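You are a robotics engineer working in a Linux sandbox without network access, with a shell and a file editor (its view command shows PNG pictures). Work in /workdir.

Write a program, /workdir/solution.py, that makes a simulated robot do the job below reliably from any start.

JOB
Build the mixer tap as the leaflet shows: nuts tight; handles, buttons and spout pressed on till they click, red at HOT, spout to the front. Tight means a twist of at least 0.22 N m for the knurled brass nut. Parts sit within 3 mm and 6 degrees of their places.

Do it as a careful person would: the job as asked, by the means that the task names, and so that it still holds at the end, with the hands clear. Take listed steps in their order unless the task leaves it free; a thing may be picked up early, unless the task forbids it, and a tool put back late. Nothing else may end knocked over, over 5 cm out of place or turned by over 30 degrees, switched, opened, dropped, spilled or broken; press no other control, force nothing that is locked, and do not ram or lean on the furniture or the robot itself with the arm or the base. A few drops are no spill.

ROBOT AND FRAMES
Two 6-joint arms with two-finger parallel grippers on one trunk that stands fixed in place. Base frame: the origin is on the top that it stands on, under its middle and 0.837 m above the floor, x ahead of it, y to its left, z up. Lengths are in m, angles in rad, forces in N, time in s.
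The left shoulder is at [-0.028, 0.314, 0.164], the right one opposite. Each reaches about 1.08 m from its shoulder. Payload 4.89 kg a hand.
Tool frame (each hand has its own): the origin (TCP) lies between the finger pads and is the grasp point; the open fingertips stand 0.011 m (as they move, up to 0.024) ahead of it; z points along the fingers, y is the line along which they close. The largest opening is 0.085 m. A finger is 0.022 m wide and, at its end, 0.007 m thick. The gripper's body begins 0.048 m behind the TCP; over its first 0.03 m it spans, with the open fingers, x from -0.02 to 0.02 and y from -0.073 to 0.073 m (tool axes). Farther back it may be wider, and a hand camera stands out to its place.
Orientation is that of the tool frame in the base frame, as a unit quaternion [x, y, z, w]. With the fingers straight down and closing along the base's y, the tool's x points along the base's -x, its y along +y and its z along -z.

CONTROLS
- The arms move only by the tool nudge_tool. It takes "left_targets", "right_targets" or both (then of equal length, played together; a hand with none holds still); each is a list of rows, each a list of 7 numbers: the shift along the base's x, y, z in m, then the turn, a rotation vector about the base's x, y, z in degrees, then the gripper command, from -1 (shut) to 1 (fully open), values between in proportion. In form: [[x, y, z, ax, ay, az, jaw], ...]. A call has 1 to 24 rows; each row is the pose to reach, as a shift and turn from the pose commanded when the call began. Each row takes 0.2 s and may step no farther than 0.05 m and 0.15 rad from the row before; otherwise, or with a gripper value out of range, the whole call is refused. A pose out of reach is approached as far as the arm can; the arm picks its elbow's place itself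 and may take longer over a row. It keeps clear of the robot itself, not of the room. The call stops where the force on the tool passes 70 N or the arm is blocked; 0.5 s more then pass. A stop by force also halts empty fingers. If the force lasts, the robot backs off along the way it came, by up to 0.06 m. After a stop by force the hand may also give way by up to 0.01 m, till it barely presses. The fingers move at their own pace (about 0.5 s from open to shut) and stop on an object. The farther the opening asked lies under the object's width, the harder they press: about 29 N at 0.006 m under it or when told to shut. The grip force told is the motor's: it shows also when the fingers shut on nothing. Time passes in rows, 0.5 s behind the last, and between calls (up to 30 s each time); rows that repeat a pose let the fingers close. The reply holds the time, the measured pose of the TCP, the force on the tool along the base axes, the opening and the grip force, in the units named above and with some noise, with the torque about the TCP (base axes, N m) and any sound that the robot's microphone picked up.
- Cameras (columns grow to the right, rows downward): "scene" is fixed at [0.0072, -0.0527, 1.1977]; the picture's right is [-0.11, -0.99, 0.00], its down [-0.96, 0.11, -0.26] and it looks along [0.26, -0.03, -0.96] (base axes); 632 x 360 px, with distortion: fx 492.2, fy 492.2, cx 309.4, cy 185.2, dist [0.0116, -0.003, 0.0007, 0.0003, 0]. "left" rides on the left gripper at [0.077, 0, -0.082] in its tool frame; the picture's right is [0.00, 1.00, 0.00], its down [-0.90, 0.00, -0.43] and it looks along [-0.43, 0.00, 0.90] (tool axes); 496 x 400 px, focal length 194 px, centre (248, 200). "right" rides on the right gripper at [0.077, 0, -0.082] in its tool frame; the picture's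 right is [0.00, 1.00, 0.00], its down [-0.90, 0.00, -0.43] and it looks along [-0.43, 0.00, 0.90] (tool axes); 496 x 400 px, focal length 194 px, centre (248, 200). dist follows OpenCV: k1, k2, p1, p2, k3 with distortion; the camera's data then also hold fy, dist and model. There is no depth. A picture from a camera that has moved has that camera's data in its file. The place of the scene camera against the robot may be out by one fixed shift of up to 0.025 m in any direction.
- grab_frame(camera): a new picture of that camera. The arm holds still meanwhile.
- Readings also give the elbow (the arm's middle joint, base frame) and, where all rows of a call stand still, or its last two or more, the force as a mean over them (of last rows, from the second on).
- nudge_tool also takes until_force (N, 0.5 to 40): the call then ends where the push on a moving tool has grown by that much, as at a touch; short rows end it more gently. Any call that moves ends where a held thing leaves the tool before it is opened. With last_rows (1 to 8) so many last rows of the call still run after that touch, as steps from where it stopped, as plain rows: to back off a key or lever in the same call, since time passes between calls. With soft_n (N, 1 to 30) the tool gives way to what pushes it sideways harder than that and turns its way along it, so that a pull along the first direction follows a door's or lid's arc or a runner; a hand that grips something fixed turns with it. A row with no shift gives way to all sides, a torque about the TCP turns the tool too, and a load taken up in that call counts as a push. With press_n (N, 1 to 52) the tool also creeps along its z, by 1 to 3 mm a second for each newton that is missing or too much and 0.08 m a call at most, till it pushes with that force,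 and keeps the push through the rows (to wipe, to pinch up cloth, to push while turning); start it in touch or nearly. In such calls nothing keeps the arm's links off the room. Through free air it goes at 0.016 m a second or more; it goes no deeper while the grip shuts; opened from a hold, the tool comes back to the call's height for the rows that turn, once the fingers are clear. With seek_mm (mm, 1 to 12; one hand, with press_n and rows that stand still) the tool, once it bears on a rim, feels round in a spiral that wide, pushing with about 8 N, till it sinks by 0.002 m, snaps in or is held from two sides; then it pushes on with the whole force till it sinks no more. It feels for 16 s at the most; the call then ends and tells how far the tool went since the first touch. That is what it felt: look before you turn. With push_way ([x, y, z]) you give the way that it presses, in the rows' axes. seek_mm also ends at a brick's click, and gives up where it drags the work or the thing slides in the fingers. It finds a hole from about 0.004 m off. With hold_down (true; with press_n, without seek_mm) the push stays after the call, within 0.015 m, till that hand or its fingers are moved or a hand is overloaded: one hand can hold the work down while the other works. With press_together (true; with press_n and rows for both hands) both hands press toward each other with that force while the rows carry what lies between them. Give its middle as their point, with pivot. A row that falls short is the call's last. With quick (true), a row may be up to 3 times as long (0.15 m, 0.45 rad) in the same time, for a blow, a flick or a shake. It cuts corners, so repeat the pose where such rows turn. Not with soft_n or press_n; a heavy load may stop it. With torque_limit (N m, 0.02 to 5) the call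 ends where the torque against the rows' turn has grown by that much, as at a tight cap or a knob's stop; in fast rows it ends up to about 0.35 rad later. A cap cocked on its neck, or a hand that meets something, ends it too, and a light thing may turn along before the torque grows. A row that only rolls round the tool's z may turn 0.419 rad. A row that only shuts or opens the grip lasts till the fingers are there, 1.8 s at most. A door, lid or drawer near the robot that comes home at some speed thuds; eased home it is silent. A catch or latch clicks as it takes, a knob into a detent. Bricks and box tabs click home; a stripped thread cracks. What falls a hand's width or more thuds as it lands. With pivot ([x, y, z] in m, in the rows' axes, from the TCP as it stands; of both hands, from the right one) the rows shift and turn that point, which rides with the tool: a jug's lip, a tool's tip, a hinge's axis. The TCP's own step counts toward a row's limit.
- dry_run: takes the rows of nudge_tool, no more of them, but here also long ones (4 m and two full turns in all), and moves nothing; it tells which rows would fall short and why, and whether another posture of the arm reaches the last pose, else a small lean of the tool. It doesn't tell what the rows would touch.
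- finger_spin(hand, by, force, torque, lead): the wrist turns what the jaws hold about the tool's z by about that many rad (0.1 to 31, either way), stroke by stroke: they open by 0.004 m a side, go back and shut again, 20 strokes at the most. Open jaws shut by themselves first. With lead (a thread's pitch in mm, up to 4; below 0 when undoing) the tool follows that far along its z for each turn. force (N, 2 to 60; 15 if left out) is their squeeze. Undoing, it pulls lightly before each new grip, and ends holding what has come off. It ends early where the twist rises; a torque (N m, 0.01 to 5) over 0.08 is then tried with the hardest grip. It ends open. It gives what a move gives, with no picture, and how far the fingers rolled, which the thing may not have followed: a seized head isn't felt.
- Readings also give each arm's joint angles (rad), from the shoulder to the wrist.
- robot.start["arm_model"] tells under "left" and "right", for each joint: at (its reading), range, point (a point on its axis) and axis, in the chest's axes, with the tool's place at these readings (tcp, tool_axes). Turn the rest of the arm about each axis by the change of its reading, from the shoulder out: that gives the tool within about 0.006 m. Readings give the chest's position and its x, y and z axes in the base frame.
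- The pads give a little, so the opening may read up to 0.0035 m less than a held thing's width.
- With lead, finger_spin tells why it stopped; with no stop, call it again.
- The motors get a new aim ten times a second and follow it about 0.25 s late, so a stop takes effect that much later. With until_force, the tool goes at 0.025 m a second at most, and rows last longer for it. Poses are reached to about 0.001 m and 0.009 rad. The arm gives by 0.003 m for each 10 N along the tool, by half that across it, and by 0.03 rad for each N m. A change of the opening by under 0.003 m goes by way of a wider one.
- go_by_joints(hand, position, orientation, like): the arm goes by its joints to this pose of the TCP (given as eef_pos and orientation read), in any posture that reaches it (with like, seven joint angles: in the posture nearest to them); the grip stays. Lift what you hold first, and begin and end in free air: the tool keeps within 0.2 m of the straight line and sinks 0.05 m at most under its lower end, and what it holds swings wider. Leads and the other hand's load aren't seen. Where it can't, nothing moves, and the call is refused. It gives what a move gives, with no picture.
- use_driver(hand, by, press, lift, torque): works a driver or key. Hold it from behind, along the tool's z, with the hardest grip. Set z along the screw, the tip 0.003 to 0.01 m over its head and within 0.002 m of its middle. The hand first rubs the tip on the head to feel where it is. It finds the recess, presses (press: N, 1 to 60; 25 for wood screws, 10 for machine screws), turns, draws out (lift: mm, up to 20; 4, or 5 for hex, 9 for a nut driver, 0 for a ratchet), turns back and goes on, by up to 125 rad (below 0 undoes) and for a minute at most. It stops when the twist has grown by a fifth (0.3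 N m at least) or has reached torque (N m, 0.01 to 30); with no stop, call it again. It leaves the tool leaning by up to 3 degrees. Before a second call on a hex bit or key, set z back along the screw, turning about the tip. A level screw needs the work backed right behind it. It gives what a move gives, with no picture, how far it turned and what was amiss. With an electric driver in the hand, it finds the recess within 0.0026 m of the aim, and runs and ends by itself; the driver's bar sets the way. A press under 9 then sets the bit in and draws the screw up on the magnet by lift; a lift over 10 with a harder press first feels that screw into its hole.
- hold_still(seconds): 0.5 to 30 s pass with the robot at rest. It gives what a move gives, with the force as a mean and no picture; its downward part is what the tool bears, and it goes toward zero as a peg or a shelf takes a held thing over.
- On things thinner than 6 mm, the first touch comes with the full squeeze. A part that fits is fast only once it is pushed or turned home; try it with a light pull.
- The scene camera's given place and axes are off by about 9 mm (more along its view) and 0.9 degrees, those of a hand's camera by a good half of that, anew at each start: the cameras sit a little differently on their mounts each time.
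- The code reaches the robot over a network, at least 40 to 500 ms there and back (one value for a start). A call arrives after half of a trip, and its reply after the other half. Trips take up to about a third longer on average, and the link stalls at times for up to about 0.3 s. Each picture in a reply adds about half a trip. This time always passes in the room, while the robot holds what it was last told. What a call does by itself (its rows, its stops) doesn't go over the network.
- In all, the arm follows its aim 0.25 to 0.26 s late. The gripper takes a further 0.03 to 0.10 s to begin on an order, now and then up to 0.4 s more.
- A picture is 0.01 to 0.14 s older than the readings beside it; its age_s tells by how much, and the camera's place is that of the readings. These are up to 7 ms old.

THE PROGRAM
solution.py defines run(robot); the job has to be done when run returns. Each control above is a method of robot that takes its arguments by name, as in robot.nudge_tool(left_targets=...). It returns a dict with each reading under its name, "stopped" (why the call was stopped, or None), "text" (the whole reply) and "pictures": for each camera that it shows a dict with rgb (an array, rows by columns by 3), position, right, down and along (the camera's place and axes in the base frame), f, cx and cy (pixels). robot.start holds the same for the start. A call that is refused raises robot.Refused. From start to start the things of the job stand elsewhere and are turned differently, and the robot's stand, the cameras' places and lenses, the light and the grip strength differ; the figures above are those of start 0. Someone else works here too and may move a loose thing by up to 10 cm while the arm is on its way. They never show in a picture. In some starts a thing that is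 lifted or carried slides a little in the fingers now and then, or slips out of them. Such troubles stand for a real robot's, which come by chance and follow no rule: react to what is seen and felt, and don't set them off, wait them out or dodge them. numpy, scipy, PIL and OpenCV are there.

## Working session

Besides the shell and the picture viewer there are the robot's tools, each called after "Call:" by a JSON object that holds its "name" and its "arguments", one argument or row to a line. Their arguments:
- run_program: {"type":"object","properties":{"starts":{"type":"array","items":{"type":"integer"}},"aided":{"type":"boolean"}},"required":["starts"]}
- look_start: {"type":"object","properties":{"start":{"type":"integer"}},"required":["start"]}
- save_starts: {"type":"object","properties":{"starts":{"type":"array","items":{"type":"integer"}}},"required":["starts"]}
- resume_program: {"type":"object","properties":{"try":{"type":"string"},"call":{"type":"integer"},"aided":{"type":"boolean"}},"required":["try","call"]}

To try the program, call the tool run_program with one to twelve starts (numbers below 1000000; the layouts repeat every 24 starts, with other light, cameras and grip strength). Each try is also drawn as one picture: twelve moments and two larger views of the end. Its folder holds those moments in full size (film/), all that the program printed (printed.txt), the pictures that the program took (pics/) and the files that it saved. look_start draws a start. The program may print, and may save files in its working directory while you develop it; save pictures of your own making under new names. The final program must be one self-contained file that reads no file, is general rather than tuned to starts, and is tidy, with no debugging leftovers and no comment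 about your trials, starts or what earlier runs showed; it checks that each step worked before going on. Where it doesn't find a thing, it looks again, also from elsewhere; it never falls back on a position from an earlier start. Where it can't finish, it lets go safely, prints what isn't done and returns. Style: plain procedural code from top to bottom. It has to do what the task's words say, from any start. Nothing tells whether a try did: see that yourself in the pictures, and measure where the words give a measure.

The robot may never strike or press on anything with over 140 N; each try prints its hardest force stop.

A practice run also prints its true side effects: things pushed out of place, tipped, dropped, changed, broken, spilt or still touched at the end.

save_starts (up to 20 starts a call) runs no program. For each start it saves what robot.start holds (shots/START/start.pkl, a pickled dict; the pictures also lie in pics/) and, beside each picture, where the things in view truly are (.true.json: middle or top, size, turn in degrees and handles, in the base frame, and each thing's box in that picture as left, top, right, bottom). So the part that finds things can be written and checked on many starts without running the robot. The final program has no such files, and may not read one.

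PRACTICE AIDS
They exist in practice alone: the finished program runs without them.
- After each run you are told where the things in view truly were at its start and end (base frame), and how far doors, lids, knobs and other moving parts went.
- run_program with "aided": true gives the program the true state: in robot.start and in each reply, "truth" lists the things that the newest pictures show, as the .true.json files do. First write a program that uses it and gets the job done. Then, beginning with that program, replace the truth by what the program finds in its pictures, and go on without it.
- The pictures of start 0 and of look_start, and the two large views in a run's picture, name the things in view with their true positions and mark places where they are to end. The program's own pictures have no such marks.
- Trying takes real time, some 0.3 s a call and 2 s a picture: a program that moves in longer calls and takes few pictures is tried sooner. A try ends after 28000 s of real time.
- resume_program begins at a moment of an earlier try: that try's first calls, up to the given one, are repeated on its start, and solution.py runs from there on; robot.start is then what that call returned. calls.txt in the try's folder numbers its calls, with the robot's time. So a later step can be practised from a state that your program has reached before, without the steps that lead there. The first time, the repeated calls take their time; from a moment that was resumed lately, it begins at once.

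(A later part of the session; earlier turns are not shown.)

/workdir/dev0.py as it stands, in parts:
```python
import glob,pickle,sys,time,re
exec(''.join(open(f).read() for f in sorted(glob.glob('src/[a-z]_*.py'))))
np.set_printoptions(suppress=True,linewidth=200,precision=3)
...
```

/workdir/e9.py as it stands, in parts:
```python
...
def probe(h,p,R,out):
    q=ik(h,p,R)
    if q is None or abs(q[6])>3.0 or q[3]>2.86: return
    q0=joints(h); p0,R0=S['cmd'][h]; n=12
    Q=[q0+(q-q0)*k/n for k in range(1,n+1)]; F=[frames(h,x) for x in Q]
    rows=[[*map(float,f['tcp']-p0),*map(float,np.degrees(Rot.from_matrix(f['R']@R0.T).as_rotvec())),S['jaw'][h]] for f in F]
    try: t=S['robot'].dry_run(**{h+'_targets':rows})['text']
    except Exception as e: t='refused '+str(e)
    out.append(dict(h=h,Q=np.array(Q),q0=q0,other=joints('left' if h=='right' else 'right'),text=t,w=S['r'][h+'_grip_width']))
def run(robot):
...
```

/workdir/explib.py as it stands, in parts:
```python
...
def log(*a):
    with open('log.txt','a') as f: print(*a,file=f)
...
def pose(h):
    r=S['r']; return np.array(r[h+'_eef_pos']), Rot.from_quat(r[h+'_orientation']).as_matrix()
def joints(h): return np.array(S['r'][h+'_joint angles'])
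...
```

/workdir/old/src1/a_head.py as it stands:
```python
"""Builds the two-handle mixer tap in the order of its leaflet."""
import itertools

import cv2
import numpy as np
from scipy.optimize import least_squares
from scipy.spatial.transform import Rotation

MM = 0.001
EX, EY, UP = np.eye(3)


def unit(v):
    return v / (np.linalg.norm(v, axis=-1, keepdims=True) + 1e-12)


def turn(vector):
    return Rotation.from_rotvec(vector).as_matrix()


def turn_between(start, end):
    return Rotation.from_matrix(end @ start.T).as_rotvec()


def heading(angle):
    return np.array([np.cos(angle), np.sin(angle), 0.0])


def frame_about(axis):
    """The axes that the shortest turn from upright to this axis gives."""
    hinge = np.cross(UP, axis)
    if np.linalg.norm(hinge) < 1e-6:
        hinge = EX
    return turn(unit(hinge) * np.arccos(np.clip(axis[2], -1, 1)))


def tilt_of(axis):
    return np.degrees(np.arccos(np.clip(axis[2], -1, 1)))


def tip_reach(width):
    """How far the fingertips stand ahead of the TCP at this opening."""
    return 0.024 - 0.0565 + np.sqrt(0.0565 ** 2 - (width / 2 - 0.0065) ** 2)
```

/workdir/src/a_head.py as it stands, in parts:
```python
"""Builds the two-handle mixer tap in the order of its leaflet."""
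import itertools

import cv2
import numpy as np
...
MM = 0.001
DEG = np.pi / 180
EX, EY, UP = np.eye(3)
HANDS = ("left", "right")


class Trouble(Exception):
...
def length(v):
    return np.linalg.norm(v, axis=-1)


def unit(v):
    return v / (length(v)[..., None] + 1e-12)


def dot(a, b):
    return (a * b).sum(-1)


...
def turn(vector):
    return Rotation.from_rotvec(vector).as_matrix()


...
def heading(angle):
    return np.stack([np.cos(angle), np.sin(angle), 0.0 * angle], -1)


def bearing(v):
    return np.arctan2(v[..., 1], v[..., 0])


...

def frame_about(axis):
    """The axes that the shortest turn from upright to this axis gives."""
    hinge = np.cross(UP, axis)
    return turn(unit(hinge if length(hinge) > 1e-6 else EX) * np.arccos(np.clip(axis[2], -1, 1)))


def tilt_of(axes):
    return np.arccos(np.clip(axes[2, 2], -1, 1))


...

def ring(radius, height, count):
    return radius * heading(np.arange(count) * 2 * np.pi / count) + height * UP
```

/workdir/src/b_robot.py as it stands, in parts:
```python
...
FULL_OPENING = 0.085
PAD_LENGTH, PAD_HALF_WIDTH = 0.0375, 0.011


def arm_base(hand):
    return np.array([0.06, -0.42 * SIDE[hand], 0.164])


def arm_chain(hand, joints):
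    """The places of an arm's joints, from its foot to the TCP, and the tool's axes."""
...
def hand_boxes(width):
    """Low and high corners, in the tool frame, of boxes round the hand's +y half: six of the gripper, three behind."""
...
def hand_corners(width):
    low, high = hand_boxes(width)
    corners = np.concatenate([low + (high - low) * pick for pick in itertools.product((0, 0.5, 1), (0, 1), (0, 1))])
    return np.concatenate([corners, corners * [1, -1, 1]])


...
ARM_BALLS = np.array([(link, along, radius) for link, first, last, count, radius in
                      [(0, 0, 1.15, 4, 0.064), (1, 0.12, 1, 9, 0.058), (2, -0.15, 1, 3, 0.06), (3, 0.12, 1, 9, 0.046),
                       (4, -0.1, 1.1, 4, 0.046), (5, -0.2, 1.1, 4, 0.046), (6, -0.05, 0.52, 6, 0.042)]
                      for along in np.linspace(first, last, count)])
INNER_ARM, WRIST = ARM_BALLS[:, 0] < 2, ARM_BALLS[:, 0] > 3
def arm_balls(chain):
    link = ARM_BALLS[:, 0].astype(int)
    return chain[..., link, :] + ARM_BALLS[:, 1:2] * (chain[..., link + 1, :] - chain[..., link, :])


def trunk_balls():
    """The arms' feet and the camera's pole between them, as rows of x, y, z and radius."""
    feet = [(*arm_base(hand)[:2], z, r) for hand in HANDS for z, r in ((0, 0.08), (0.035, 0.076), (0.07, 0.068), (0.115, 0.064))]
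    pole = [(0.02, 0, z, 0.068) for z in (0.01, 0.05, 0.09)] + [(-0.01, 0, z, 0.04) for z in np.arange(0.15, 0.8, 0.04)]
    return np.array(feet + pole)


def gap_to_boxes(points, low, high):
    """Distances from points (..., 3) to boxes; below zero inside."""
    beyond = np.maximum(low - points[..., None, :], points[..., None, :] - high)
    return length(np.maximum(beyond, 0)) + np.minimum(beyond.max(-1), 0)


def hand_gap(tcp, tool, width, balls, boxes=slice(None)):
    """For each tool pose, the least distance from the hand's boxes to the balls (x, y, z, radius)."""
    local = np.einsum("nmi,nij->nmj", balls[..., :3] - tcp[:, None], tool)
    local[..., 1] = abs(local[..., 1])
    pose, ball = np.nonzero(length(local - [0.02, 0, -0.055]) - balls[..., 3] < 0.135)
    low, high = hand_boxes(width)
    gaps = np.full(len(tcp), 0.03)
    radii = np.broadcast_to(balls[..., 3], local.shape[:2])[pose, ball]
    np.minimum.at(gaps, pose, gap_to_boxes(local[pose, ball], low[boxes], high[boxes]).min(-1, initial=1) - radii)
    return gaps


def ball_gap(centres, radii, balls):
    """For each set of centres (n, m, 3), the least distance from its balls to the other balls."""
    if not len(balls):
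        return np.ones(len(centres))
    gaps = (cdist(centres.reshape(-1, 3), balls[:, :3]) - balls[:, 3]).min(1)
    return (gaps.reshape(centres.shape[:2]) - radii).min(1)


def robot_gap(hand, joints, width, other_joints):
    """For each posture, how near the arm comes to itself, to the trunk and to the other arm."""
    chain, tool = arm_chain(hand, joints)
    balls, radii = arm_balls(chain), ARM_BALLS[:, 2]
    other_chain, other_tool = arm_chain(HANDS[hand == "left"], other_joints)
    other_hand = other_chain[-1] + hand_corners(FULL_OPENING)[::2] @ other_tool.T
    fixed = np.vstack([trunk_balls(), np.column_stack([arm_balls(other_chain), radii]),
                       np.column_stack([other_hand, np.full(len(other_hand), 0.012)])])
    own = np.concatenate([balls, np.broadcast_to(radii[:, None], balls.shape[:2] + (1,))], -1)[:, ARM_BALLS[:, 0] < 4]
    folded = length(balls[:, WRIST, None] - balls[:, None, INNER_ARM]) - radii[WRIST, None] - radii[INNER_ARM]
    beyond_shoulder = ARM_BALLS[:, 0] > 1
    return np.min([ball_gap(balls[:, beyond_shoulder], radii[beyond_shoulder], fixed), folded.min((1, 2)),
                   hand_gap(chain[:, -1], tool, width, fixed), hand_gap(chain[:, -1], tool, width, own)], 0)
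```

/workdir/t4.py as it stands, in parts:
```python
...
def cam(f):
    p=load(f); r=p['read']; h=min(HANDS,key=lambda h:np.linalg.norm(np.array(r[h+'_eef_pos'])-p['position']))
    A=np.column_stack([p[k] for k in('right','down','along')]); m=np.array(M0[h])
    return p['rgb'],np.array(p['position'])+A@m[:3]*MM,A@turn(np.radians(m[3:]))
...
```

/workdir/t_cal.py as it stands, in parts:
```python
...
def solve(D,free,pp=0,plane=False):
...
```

```bash
cd /workdir && python3 - <<'E'
s=open('src/b_robot.py').read()
a=s.index('def trunk_balls'); b=s.index('def gap_to_boxes')
s=s[:a]+'''def trunk_balls():
    """The arms' feet and the camera's pole between them, as rows of x, y, z and radius."""
    feet = [(*arm_base(hand)[:2], z, r) for hand in HANDS for z, r in ((0, 0.088), (0.035, 0.086), (0.07, 0.08), (0.115, 0.078))]
    pole = [(0.02, 0, z, 0.072) for z in (0.01, 0.05, 0.09)] + [(-0.025, 0, z, 0.02) for z in np.arange(0.15, 0.7, 0.025)]
    return np.array(feet + pole)


'''+s[b:]
a=s.index('def robot_gap')
s=s[:a]+'''def robot_gap(hand, joints, width, other_joints):
    """For each posture, the room to spare between the arm and itself, the trunk and the other arm."""
    chain, tool = arm_chain(hand, joints)
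    balls, radii = arm_balls(chain), ARM_BALLS[:, 2]
    other_chain, other_tool = arm_chain(other(hand), other_joints)
    other_hand = other_chain[-1] + hand_corners(FULL_OPENING)[::2] @ other_tool.T
    fixed = np.vstack([trunk_balls(), with_radius(arm_balls(other_chain), radii + 0.016), with_radius(other_hand, 0.03)])
    folded = length(balls[:, WRIST, None] - balls[:, None, INNER_ARM]) - radii[WRIST, None] - radii[INNER_ARM] - 0.02
    outer = ARM_BALLS[:, 0] > 1
    return np.min([ball_gap(balls[:, outer], radii[outer], fixed), folded.min((1, 2)), hand_gap(chain[:, -1], tool, width, fixed),
                   hand_gap(chain[:, -1], tool, width, with_radius(balls, radii + 0.016)[:, ~WRIST])], 0)
'''
s=s.replace('''def arm_base(hand):''','''def other(hand):
    return HANDS[hand == "left"]


def arm_base(hand):''')
s=s.replace('''def trunk_balls():''','''def with_radius(points, radius):
    return np.concatenate([points, np.broadcast_to(radius, points.shape[:-1])[..., None]], -1)


def trunk_balls():''')
s=s.replace("def hand_gap(tcp, tool, width, balls, boxes=slice(None)):","def hand_gap(tcp, tool, width, balls):").replace("low[boxes], high[boxes]","low, high")
s=s.replace("PAD_LENGTH, PAD_HALF_WIDTH = 0.0375, 0.011","PAD_HALF_WIDTH = 0.011")
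open('src/b_robot.py','w').write(s)
s=open('src/a_head.py').read()
s=s.replace("import itertools\n","import itertools\nfrom types import SimpleNamespace\n")
s=s.replace('''HANDS = ("left", "right")
''','''HANDS = ("left", "right")
now = SimpleNamespace()  # what the program knows of the robot and of the things round it
''')
a=s.index('def frame_about'); b=s.index('def tilt_of')
s=s[:a]+'''def frame_about(axis):
    """Axes with this z and a level y."""
    hinge = np.cross(UP, axis)
    hinge = unit(hinge) if length(hinge) > 1e-6 else EY
    return np.column_stack([np.cross(hinge, axis), hinge, axis])


'''+s[b:]
s=s.replace('''def ring(radius, height, count):
    return radius * heading(np.arange(count) * 2 * np.pi / count) + height * UP
''','''def ring(radius, height, count=48):
    return radius * heading(np.arange(count) * 2 * np.pi / count) + height * UP


def spread(corners, step):
    """Points on the line through the corners, at most a step apart."""
    corners = np.asarray(corners, float)
    legs = [np.linspace(a, b, int(np.ceil(length(b - a) / step)), endpoint=False) for a, b in zip(corners, corners[1:])]
    return np.vstack(legs + [corners[-1:]])

''')
open('src/a_head.py','w').write(s)
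E
cat > src/c_kit.py <<'E'


# ---------------------------------------------------------------- the kit

def shape(pieces=(), loops=(), rods=(), slab=None, studs=()):
    """A shape from measures in mm, its foot at the origin.

    pieces: convex round bodies as (radius, height) from below; loops: further edges that show; rods: (end, end, radius);
    slab: half length, half width and height of a flat base; studs: (x, y, radius, top) of what stands on it.
    """
    balls = [with_radius(ring(r, z, int(r + 3)), 0.0) for piece in pieces for r, z in spread(piece, 8)]
    balls += [with_radius(spread([a, b], r), r) for a, b, r in rods]
    balls += [with_radius(ring(r, z, int(r + 3)) + [x, y, 0], 0.0) for x, y, r, top in studs for z in np.arange(top, 12, -8)]
    if slab:
        rim = np.array([(1, 1, 1), (-1, 1, 1), (-1, -1, 1), (1, -1, 1), (1, 1, 1)]) * slab
        loops, balls = [spread(rim, 10)[:-1], *loops], balls + [with_radius(spread(rim, 6), 0.0)]
    balls = np.vstack(balls) * MM
    low, high = (balls[:, :3] - balls[:, 3:]).min(0), (balls[:, :3] + balls[:, 3:]).max(0)
    return SimpleNamespace(pieces=[np.array(piece) * MM for piece in pieces], loops=[loop * MM for loop in loops],
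                           rods=[(np.array(a) * MM, np.array(b) * MM, r * MM) for a, b, r in rods], slab=slab and np.array(slab) * MM,
                           balls=balls, middle=(low + high) / 2, height=high[2],
                           size=(length(balls[:, :3] - (low + high) / 2) + balls[:, 3]).max())


FOOT = [[(9, 0), (9, 8)], [(12.5, 8), (12.5, 10.5)]]
SWAN_NECK = [(0, 0, 30)] + [(52 - 52 * np.cos(a), 0, 63 + 52 * np.sin(a)) for a in np.linspace(0, np.pi, 9)] + [(104, 0, 44)]
CROSS = [EX, EY, -EX, -EY]
BUTTON = shape([[(8.8, 0), (8.8, 8.5), (7.8, 10)]])
SHAPES = {
    "seal": shape([[(8.6, 0), (9, 0.6), (9, 5.4), (8.6, 6)]], [ring(3.8, 6)]),
    "riser": shape(FOOT + [[(7.5, 10.5), (7.5, 102)]], [ring(7.5, 102)]),
    "cartridge": shape(FOOT + [[(8.9, 10.5), (8.9, 26), (8.3, 26.6)], [(3.9, 26.6), (3.9, 52), (3.2, 52.6)]]),
    "nut": shape([[(18, 0), (18, 14.3), (17.3, 15)]], [ring(17.7, 14.7), ring(10, 15)]),
    "cover": shape([[(22, 0), (22, 17), (21, 23), (18, 28), (13, 32.5), (8, 34)]], [ring(4.7, 34)]),
    "handle": shape([[(9, 0), (9, 22), (8, 23)], [(3.5, 23), (3.5, 29)]],
                    rods=[(way * a + 17 * UP, way * 22.5 + 17 * UP, r) for way in CROSS for a, r in ((10, 3.8), (22.4, 6))]),
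    "red button": BUTTON,
    "blue button": BUTTON,
    "spring": shape([[(12, 0), (12, 60)]], [ring(9, 60)]),
    "collar": shape([[(14, 0), (14, 10)]], [ring(14, 10), ring(8.5, 10)]),
    "spout": shape([[(12, 0), (12, 24)]], rods=[(a, b, 8) for a, b in zip(SWAN_NECK, SWAN_NECK[1:])]),
    "socket": shape([[(22, 8), (22, 44)], [(13, 44), (13, 56)]], [ring(13, 56), ring(10.3, 56)]),
    "plate": shape(slab=(120, 55, 8)),
    "tray": shape(slab=(128.5, 149, 10), studs=[(-97.5, 119 - 60 * k, r, top) for k in range(5) for r, top in ((6, 19), (3, 25))]
                  + [(97.5, y, 13, 16) for y in (123, 73, 24)] + [(32.5, y, 15, 13) for y in (114, 38)]
                  + [(-32.5, y, 10, 13) for y in (118, 56, -7, -64)] + [(-32.5, -123, 7, 35), (97.5, -28, 7, 30), (97.5, -132, 8, 44)]),
}
SOCKET_SPACING = 0.076


def thing(kind, origin, axes=np.eye(3)):
    return SimpleNamespace(kind=kind, shape=SHAPES[kind], origin=np.asarray(origin, float), axes=axes)


def shifted(part, shift, spin=np.eye(3), pivot=np.zeros(3)):
    return thing(part.kind, pivot + shift + spin @ (part.origin - pivot), spin @ part.axes)


def middle_of(part):
    return part.origin + part.axes @ part.shape.middle


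def balls_of(parts):
    return np.vstack([np.zeros((0, 4))] + [with_radius(p.origin + p.shape.balls[:, :3] @ p.axes.T, p.shape.balls[:, 3]) for p in parts])


def inside(form, points, skin):
    """Which points, in a shape's own frame, lie deeper than the skin in it."""
    radii, found = np.hypot(points[..., 0], points[..., 1]), np.zeros(points.shape[:-1], bool)
    for piece in form.pieces:
        found |= radii < np.interp(points[..., 2], piece[:, 1], piece[:, 0], left=0, right=0) - skin
    for a, b, radius in form.rods:
        along = np.clip((points - a) @ (b - a) / dot(b - a, b - a), 0, 1)
        found |= length(points - a - along[..., None] * (b - a)) < radius - skin
    return found
E
cat > src/f_cam.py <<'E'


# ---------------------------------------------------------------- pictures

def make_view(picture, tcp, tool, width):
    """A hand camera's picture with its colour planes, their slopes and the hand's pose."""
    logs = cv2.GaussianBlur(np.log(picture["rgb"].astype(np.float32) + 10), (0, 0), 0.6)
    red, green, blue = cv2.split(logs)
    planes = cv2.merge([(red + green + blue) / 3, 1.5 * (red - green), 1.5 * (green - blue)])
    axes = Rotation.from_matrix(np.column_stack([picture[k] for k in ("right", "down", "along")])).as_matrix()
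    place = np.array(picture["position"])
    return SimpleNamespace(planes=planes, du=cv2.Sobel(planes, -1, 1, 0, scale=1 / 8), dv=cv2.Sobel(planes, -1, 0, 1, scale=1 / 8),
                           f=picture["f"], centre=np.array([picture["cx"], picture["cy"]]) - 0.5, given=(place, axes),
                           place=place, axes=axes, tcp=tcp, tool=tool, width=width, held=[])


def correct_view(view, mount):
    place, axes = view.given
    view.place, view.axes = place + axes @ mount[:3] * MM, axes @ turn(mount[3:] * DEG)
    return view


def project(view, points):
    local = (points - view.place) @ view.axes
    return view.centre + view.f * local[..., :2] / np.maximum(local[..., 2:], 0.01)


def rays(view, pixels):
    flat = (pixels - view.centre) / view.f
    return np.concatenate([flat, np.ones_like(flat[..., :1])], -1) @ view.axes.T


def sample(image, pixels):
    grid = pixels.reshape(-1, pixels.shape[-2], 2).astype(np.float32)
    values = cv2.remap(image, grid, None, cv2.INTER_LINEAR, borderMode=cv2.BORDER_REPLICATE)
    return values.reshape(pixels.shape[:-1] + image.shape[2:])


def in_sight(view, points, margin=MM):
    """Which points lie in the picture and are not hidden by the camera's own gripper."""
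    pixels = project(view, points)
    clear = ((pixels > 2) & (pixels < np.array(view.planes.shape[1::-1]) - 3)).all(-1)
    eye, way = (view.place - view.tcp) @ view.tool, (points - view.place) @ view.tool + 1e-9
    low, high = (corners[:6] for corners in hand_boxes(view.width))
    for mirror in ([1, 1, 1], [1, -1, 1]):
        a, b = (((corners * mirror - eye) / way[..., None, :]) for corners in (low - margin, high + margin))
        enter, leave = np.minimum(a, b).max(-1), np.maximum(a, b).min(-1)
        clear &= ~((enter < leave) & (enter < 1) & (leave > 0)).any(-1)
    return clear


def keypoints(view):
    grey = view.planes[..., 0]
    grey = np.clip(128 + 170 * (grey - cv2.GaussianBlur(grey, (0, 0), 12)), 0, 255).astype(np.uint8)
    points, marks = cv2.SIFT_create(2000, contrastThreshold=0.02, enable_precise_upscale=True).detectAndCompute(grey, None)
    pixels = np.array([p.pt for p in points])
    keep = in_sight(view, view.place + rays(view, pixels), 0.006)
    flat = np.column_stack([(pixels - view.centre) / view.f, np.ones(len(pixels))])
    return flat[keep], np.sqrt(marks / marks.sum(1, keepdims=True))[keep]


def calibrate(views):
    """How a hand camera really sits (mm, degrees), how unsure that is (mm), and the points it matched in the room."""
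    found = [keypoints(view) for view in views]
    pairs = [(i, j, found[i][0][a.queryIdx], found[j][0][a.trainIdx])
             for i, j in itertools.combinations(range(len(views)), 2)
             for a, b in cv2.BFMatcher().knnMatch(found[i][1], found[j][1], k=2) if a.distance < 0.8 * b.distance]
    first, second, flat_a, flat_b = (np.array(column) for column in zip(*pairs))
    places, axes = (np.array([view.given[k] for view in views]) for k in (0, 1))

    def meet(mount):
        """How far (px) the two rays of each match miss each other, where they meet, how far off, and px per m of depth."""
        eyes, looks = places + axes @ mount[:3] * MM, axes @ turn(mount[3:] * DEG)
        a, b = np.einsum("nij,nj->ni", looks[first], flat_a), np.einsum("nij,nj->ni", looks[second], flat_b)
        base, normal = eyes[second] - eyes[first], np.cross(a, b)
        s, t = (dot(np.cross(base, way), normal) / dot(normal, normal) for way in (b, a))
        points, scale = (eyes[first] + a * s[:, None] + eyes[second] + b * t[:, None]) / 2, views[0].f / np.hypot(s, t)
        return dot(base, unit(normal)) * scale, points, np.minimum(s, t), length(normal) * scale

    def misfit(mount, good, on_top):
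        gaps, points, _, parallax = meet(mount)
        return np.concatenate([gaps[good], 0.7 * (points[:, 2] * parallax)[on_top], mount[:3] * 0.02, mount[3:] * 0.1])

    mount = np.zeros(6)
    for gate, soft in ((15, 4), (4, 1), (1.5, 0.3), (1, 0.2)):
        gaps, points, depth, parallax = meet(mount)
        good = (abs(gaps) < gate) & (depth > 0.07) & (depth < 0.7) & (points[:, 2] > -0.03)
        on_top = good & (points[:, 0] < 0.13) & (abs(points[:, 2]) < 0.004) & (gate < 2)
        result = least_squares(misfit, mount, loss="cauchy", f_scale=soft, args=(good, on_top))
        mount = result.x
    doubt = 0.2 * np.sqrt(np.diag(np.linalg.inv(result.jac.T @ result.jac)))[:3].max()
    gaps, points, depth, parallax = meet(mount)
    return mount, doubt, points[good & (abs(gaps) < 0.5) & (parallax > 120)]
E
cat > src/g_fit.py <<'E'


# ---------------------------------------------------------------- fitting outlines to pictures

def hidden_by(part, points, eye):
    """Which points the part hides from the eye."""
    way, size = unit(eye - points), part.shape.size
    passing = dot(middle_of(part) - points, way)
    near = (length(points + way * passing[:, None] - middle_of(part)) < size) & (passing > -size)
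    hidden = np.zeros(len(points), bool)
    if near.any() and part.shape.slab is None:
        steps = np.maximum(passing[near, None] + np.arange(-size, size, 0.001 + size / 40), 0.0015)
        march = points[near, None] + way[near, None] * steps[..., None]
        hidden[near] = inside(part.shape, (march - part.origin) @ part.axes, 0.6 * MM).any(1)
    return hidden


def edge_lines(view, part):
    """The lines in space along which a part may show an edge in this view."""
    lines = []
    for piece in part.shape.pieces:
        points = part.origin + (piece[:, None, :1] * ring(1, 0) + piece[:, None, 1:] * UP).reshape(-1, 3) @ part.axes.T
        hull = cv2.convexHull(project(view, points).astype(np.float32), returnPoints=False)[:, 0]
        lines.append(points[[*hull, hull[0]]])
    lines += [part.origin + np.vstack([loop, loop[:1]]) @ part.axes.T for loop in part.shape.loops]
    for a, b, radius in part.shape.rods:
        a, b = part.origin + part.axes @ a, part.origin + part.axes @ b
        sight = unit((a + b) / 2 - view.place)
        if length(b - a) < MM:
            lines.append(a + ring(radius, 0, 24)[[*range(24), 0]] @ frame_about(sight).T)
        else:
            lines += [np.array([a, b]) + side * radius * unit(np.cross(sight, b - a)) for side in (1, -1)]
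    return lines


def outline(view, parts, others=()):
    """Points on the edges that the parts show in this view, with the edges' normals in the picture."""
    points, steps = [], []
    for line in (line for part in parts for line in edge_lines(view, part)):
        way = np.concatenate([[0], np.cumsum(length(np.diff(project(view, line), axis=0)))])
        at = np.linspace(0, way[-1], int(np.clip(way[-1] / 2.5, min(len(line), 8), 90)) + 1)
        even = np.column_stack([np.interp(at, way, column) for column in line.T])
        points.append((even[1:] + even[:-1]) / 2)
        steps.append(np.diff(even, axis=0))
    points, steps = np.vstack(points), np.vstack(steps)
    keep = in_sight(view, points)
    for part in [*parts, *others]:
        keep[keep] = ~hidden_by(part, points[keep], view.place)
    along = unit(project(view, points + steps / 2) - project(view, points - steps / 2))
    return points[keep], along[keep, ::-1] * [1, -1]


def edge_evidence(views, parts, others, pivot, reach):
    """How clearly an edge shows at each offset (px) from each outline point, and how a shift or turn moves the point."""
    offsets = np.arange(-reach, reach + 0.1, 0.5)
    profiles, slopes = [np.zeros((0, len(offsets)))], [np.zeros((0, 6))]
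    for view in views:
        points, normals = outline(view, parts, [*others, *view.held])
        if len(points):
            pixels = project(view, points)
            across = pixels[:, None] + normals[:, None] * offsets[:, None]
            du, dv, nu, nv = sample(view.du, across), sample(view.dv, across), normals[:, :1, None], normals[:, 1:, None]
            profiles.append(np.maximum(length(du * nu + dv * nv) - 1.5 * length(dv * nu - du * nv), 0))
            shift = np.column_stack([dot(project(view, points + way * 1e-4) - pixels, normals) * 1e4 for way in np.eye(3)])
            slopes.append(np.column_stack([shift, np.cross(points - pivot, shift)]))
    return offsets, np.vstack(profiles), np.vstack(slopes)


def slide(views, parts, ways, reach, others=()):
    """The parts, shifted along the ways by up to the reach to where their outlines lie best on edges."""
    pivot = middle_of(parts[0])
    scale = views[0].f / min(length(view.place - pivot) for view in views)
    steps = np.linspace(-reach, reach, 2 * int(np.clip(reach * scale * 1.3, 2, 14 if len(ways) < 3 else 6)) + 1)
    shifts = np.array(list(itertools.product(steps, repeat=len(ways)))) @ np.array(ways)
    offsets, profiles, slopes = edge_evidence(views, parts, others, pivot, np.ceil(1.7 * reach * scale) + 2)
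    if len(profiles) < 12:
        return parts
    index = np.clip(np.rint((shifts @ slopes[:, :3].T - offsets[0]) * 2).astype(int), 0, len(offsets) - 1)
    scores = (profiles / (profiles + 0.05))[np.arange(len(profiles)), index].mean(1)
    return [shifted(part, shifts[scores.argmax()]) for part in parts]


def fit(views, parts, ways, hinges=(), others=(), blurs=(1.5, 1.0, 0.7)):
    """The parts, moved as one along the ways and about the hinges till their outlines lie on edges, and how well they do."""
    freedoms = np.array([[*way * MM, 0, 0, 0] for way in ways] + [[0, 0, 0, *hinge * 0.03] for hinge in hinges])
    for blur in blurs:
        pivot = middle_of(parts[0])
        offsets, profiles, slopes = edge_evidence(views, parts, others, pivot, np.ceil(3 * blur) + 1)
        if len(profiles) < 12:
            return parts, 0.0
        slopes, amount = slopes @ freedoms.T, np.zeros(len(freedoms))
        weights = (profiles / (profiles.max(1, keepdims=True) + 0.03)) ** 2
        for _ in range(12):
            pull = weights * np.exp(-0.5 * ((offsets - (slopes @ amount)[:, None]) / blur) ** 2)
            amount = np.linalg.solve(slopes.T @ (slopes * pull.sum(1)[:, None]) + 0.02 * np.eye(len(amount)), slopes.T @ (pull @ offsets))
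        twist = amount @ freedoms
        parts = [shifted(part, twist[:3], turn(twist[3:]), pivot) for part in parts]
    clarity = (profiles * (abs(offsets - (slopes @ amount)[:, None]) <= 0.75)).max(1)
    return parts, (clarity / (clarity + 0.05)).mean()
E
cat > dev.py <<'E'
import glob,pickle,sys,time,re,os
exec(''.join(open(f).read() for f in sorted(glob.glob('src/[a-z]_*.py'))))
np.set_printoptions(suppress=True,linewidth=200,precision=2)
def load(f): return pickle.load(open(f,'rb'))
def loadview(f,mount=None,h=None):
    p=load(f); r=p['read']
    if h is None: h=min(('left','right'),key=lambda h:np.linalg.norm(np.array(r[h+'_eef_pos'])-p['position']))
    v=make_view(p,np.array(r[h+'_eef_pos']),Rotation.from_quat(r[h+'_orientation']).as_matrix(),r[h+'_grip_width']); v.truth=p.get('truth'); v.hand=h; v.rgb=p['rgb']; v.read=r; v.name=f
    if mount is not None: correct_view(v,np.array(mount[h] if isinstance(mount,dict) else mount))
    return v
M0={'left':[3.78,-1.43,-7.17,0.17,0.08,0.06],'right':[1.28,-6.94,6.25,0.14,-0.39,-0.24]}
M2={'left':[-3.91,-1.59,-14.57,-0.25,0.32,0.32],'right':[1.43,-5.34,14.43,-0.25,0.02,0.18]}
def V(run,n,m=M0): return loadview(glob.glob(f'runs/{run}*/s{n:03d}*')[0],m)
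def zoom(v,centre,pts=(),half=50,size=380,text='',gamma=0.7):
    c=project(v,np.array(centre)); s=size/(2*half)
    im=cv2.warpAffine(v.rgb[...,::-1].copy(),np.array([[s,0,size/2-s*c[0]],[0,s,size/2-s*c[1]]]),(size,size),flags=cv2.INTER_CUBIC)
    im=(255*(im/255.)**gamma).astype(np.uint8)
    if len(pts):
      for u in (project(v,pts)-c)*s+size/2:
        if abs(u).max()<1e4: cv2.circle(im,(int(u[0]*8),int(u[1]*8)),8,(0,255,0),-1,cv2.LINE_AA,3)
    cv2.putText(im,text,(3,13),0,0.42,(0,255,255),1); return im
def sheet(ims,nc,name='v/a.png'):
    ims=list(ims)
    while len(ims)%nc: ims.append(ims[0]*0)
    cv2.imwrite(name,np.vstack([np.hstack(ims[i:i+nc]) for i in range(0,len(ims),nc)]))
def Rz(deg): return turn(UP*deg*DEG)
E
ls runs/010_start0 | grep pkl | tr '\n' ' '; ls runs/023_start0 runs/022_start0 | grep pkl | tr '\n' ' '
cat > t5.py <<'E'
from dev import *
vs=[V('010',n) for n in range(1,len(glob.glob('runs/010*/s*.pkl'))+1) if 'scene' not in glob.glob(f'runs/010*/s{n:03d}*')[0]]+[V('009_start0',n) for n in range(1,17)]
things=[thing('handle',[.377,-.441,.010],Rz(0)),thing('spout',[.442,-.432,.010],Rz(-90)),thing('plate',[.263,-.043,0],Rz(22.3)),thing('tray',[.3445,-.404,0]),thing('cover',[.474,-.154,0])]
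ims=[]
for t in things:
    m=middle_of(t); near=sorted([v for v in vs if in_sight(v,m[None])[0]],key=lambda v:length(v.place-m))[:5]
    t0=time.time(); (g,),s=fit(near,[t],[EX,EY,UP],[UP]); print(t.kind,g.origin/MM,bearing(g.axes[:,0])/DEG,s,time.time()-t0)
    for v in near[:4]:
        pts=outline(v,[g])[0]
        if t.kind=='tray': pts=np.vstack([pts,balls_of([g])[:,:3]])
        ims.append(zoom(v,m,pts,half=min(200,1.15*t.shape.size*v.f/((m-v.place)@v.axes[:,2])),size=400,text=v.name[5:]))
sheet(ims,4)
E
python3 t5.py
```

```text
s001_socket.pkl s002_socketside.pkl s003_cart.pkl s004_bell.pkl s005_nut.pkl s006_seal.pkl s007_button.pkl s008_handle.pkl s009_riser.pkl s010_spout.pkl s011_handletop.pkl s012_spring.pkl s001_pre.pkl s002_in.pkl s003_pre.pkl s004_held.pkl s001_over.pkl s002_down.pkl s003_press.pkl s004_press.pkl s005_press.pkl s006_press.pkl s007_in.pkl handle [ 376.97 -440.69   10.75] 0.13655659999040523 0.5833146677469271 0.2000880241394043
spout [ 441.88 -433.08   10.16] -90.14417652584504 0.5184339991570847 0.41585350036621094
plate [263.   -42.46   5.13] 22.430747838616973 0.7219315996934457 0.03598976135253906
tray [ 344.25 -404.47    0.1 ] 0.18774914208757668 0.5315562740898161 0.024618864059448242
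cover [ 473.61 -153.96    0.37] -2.6162180035802187 0.5923591832125503 0.053012847900390625
```

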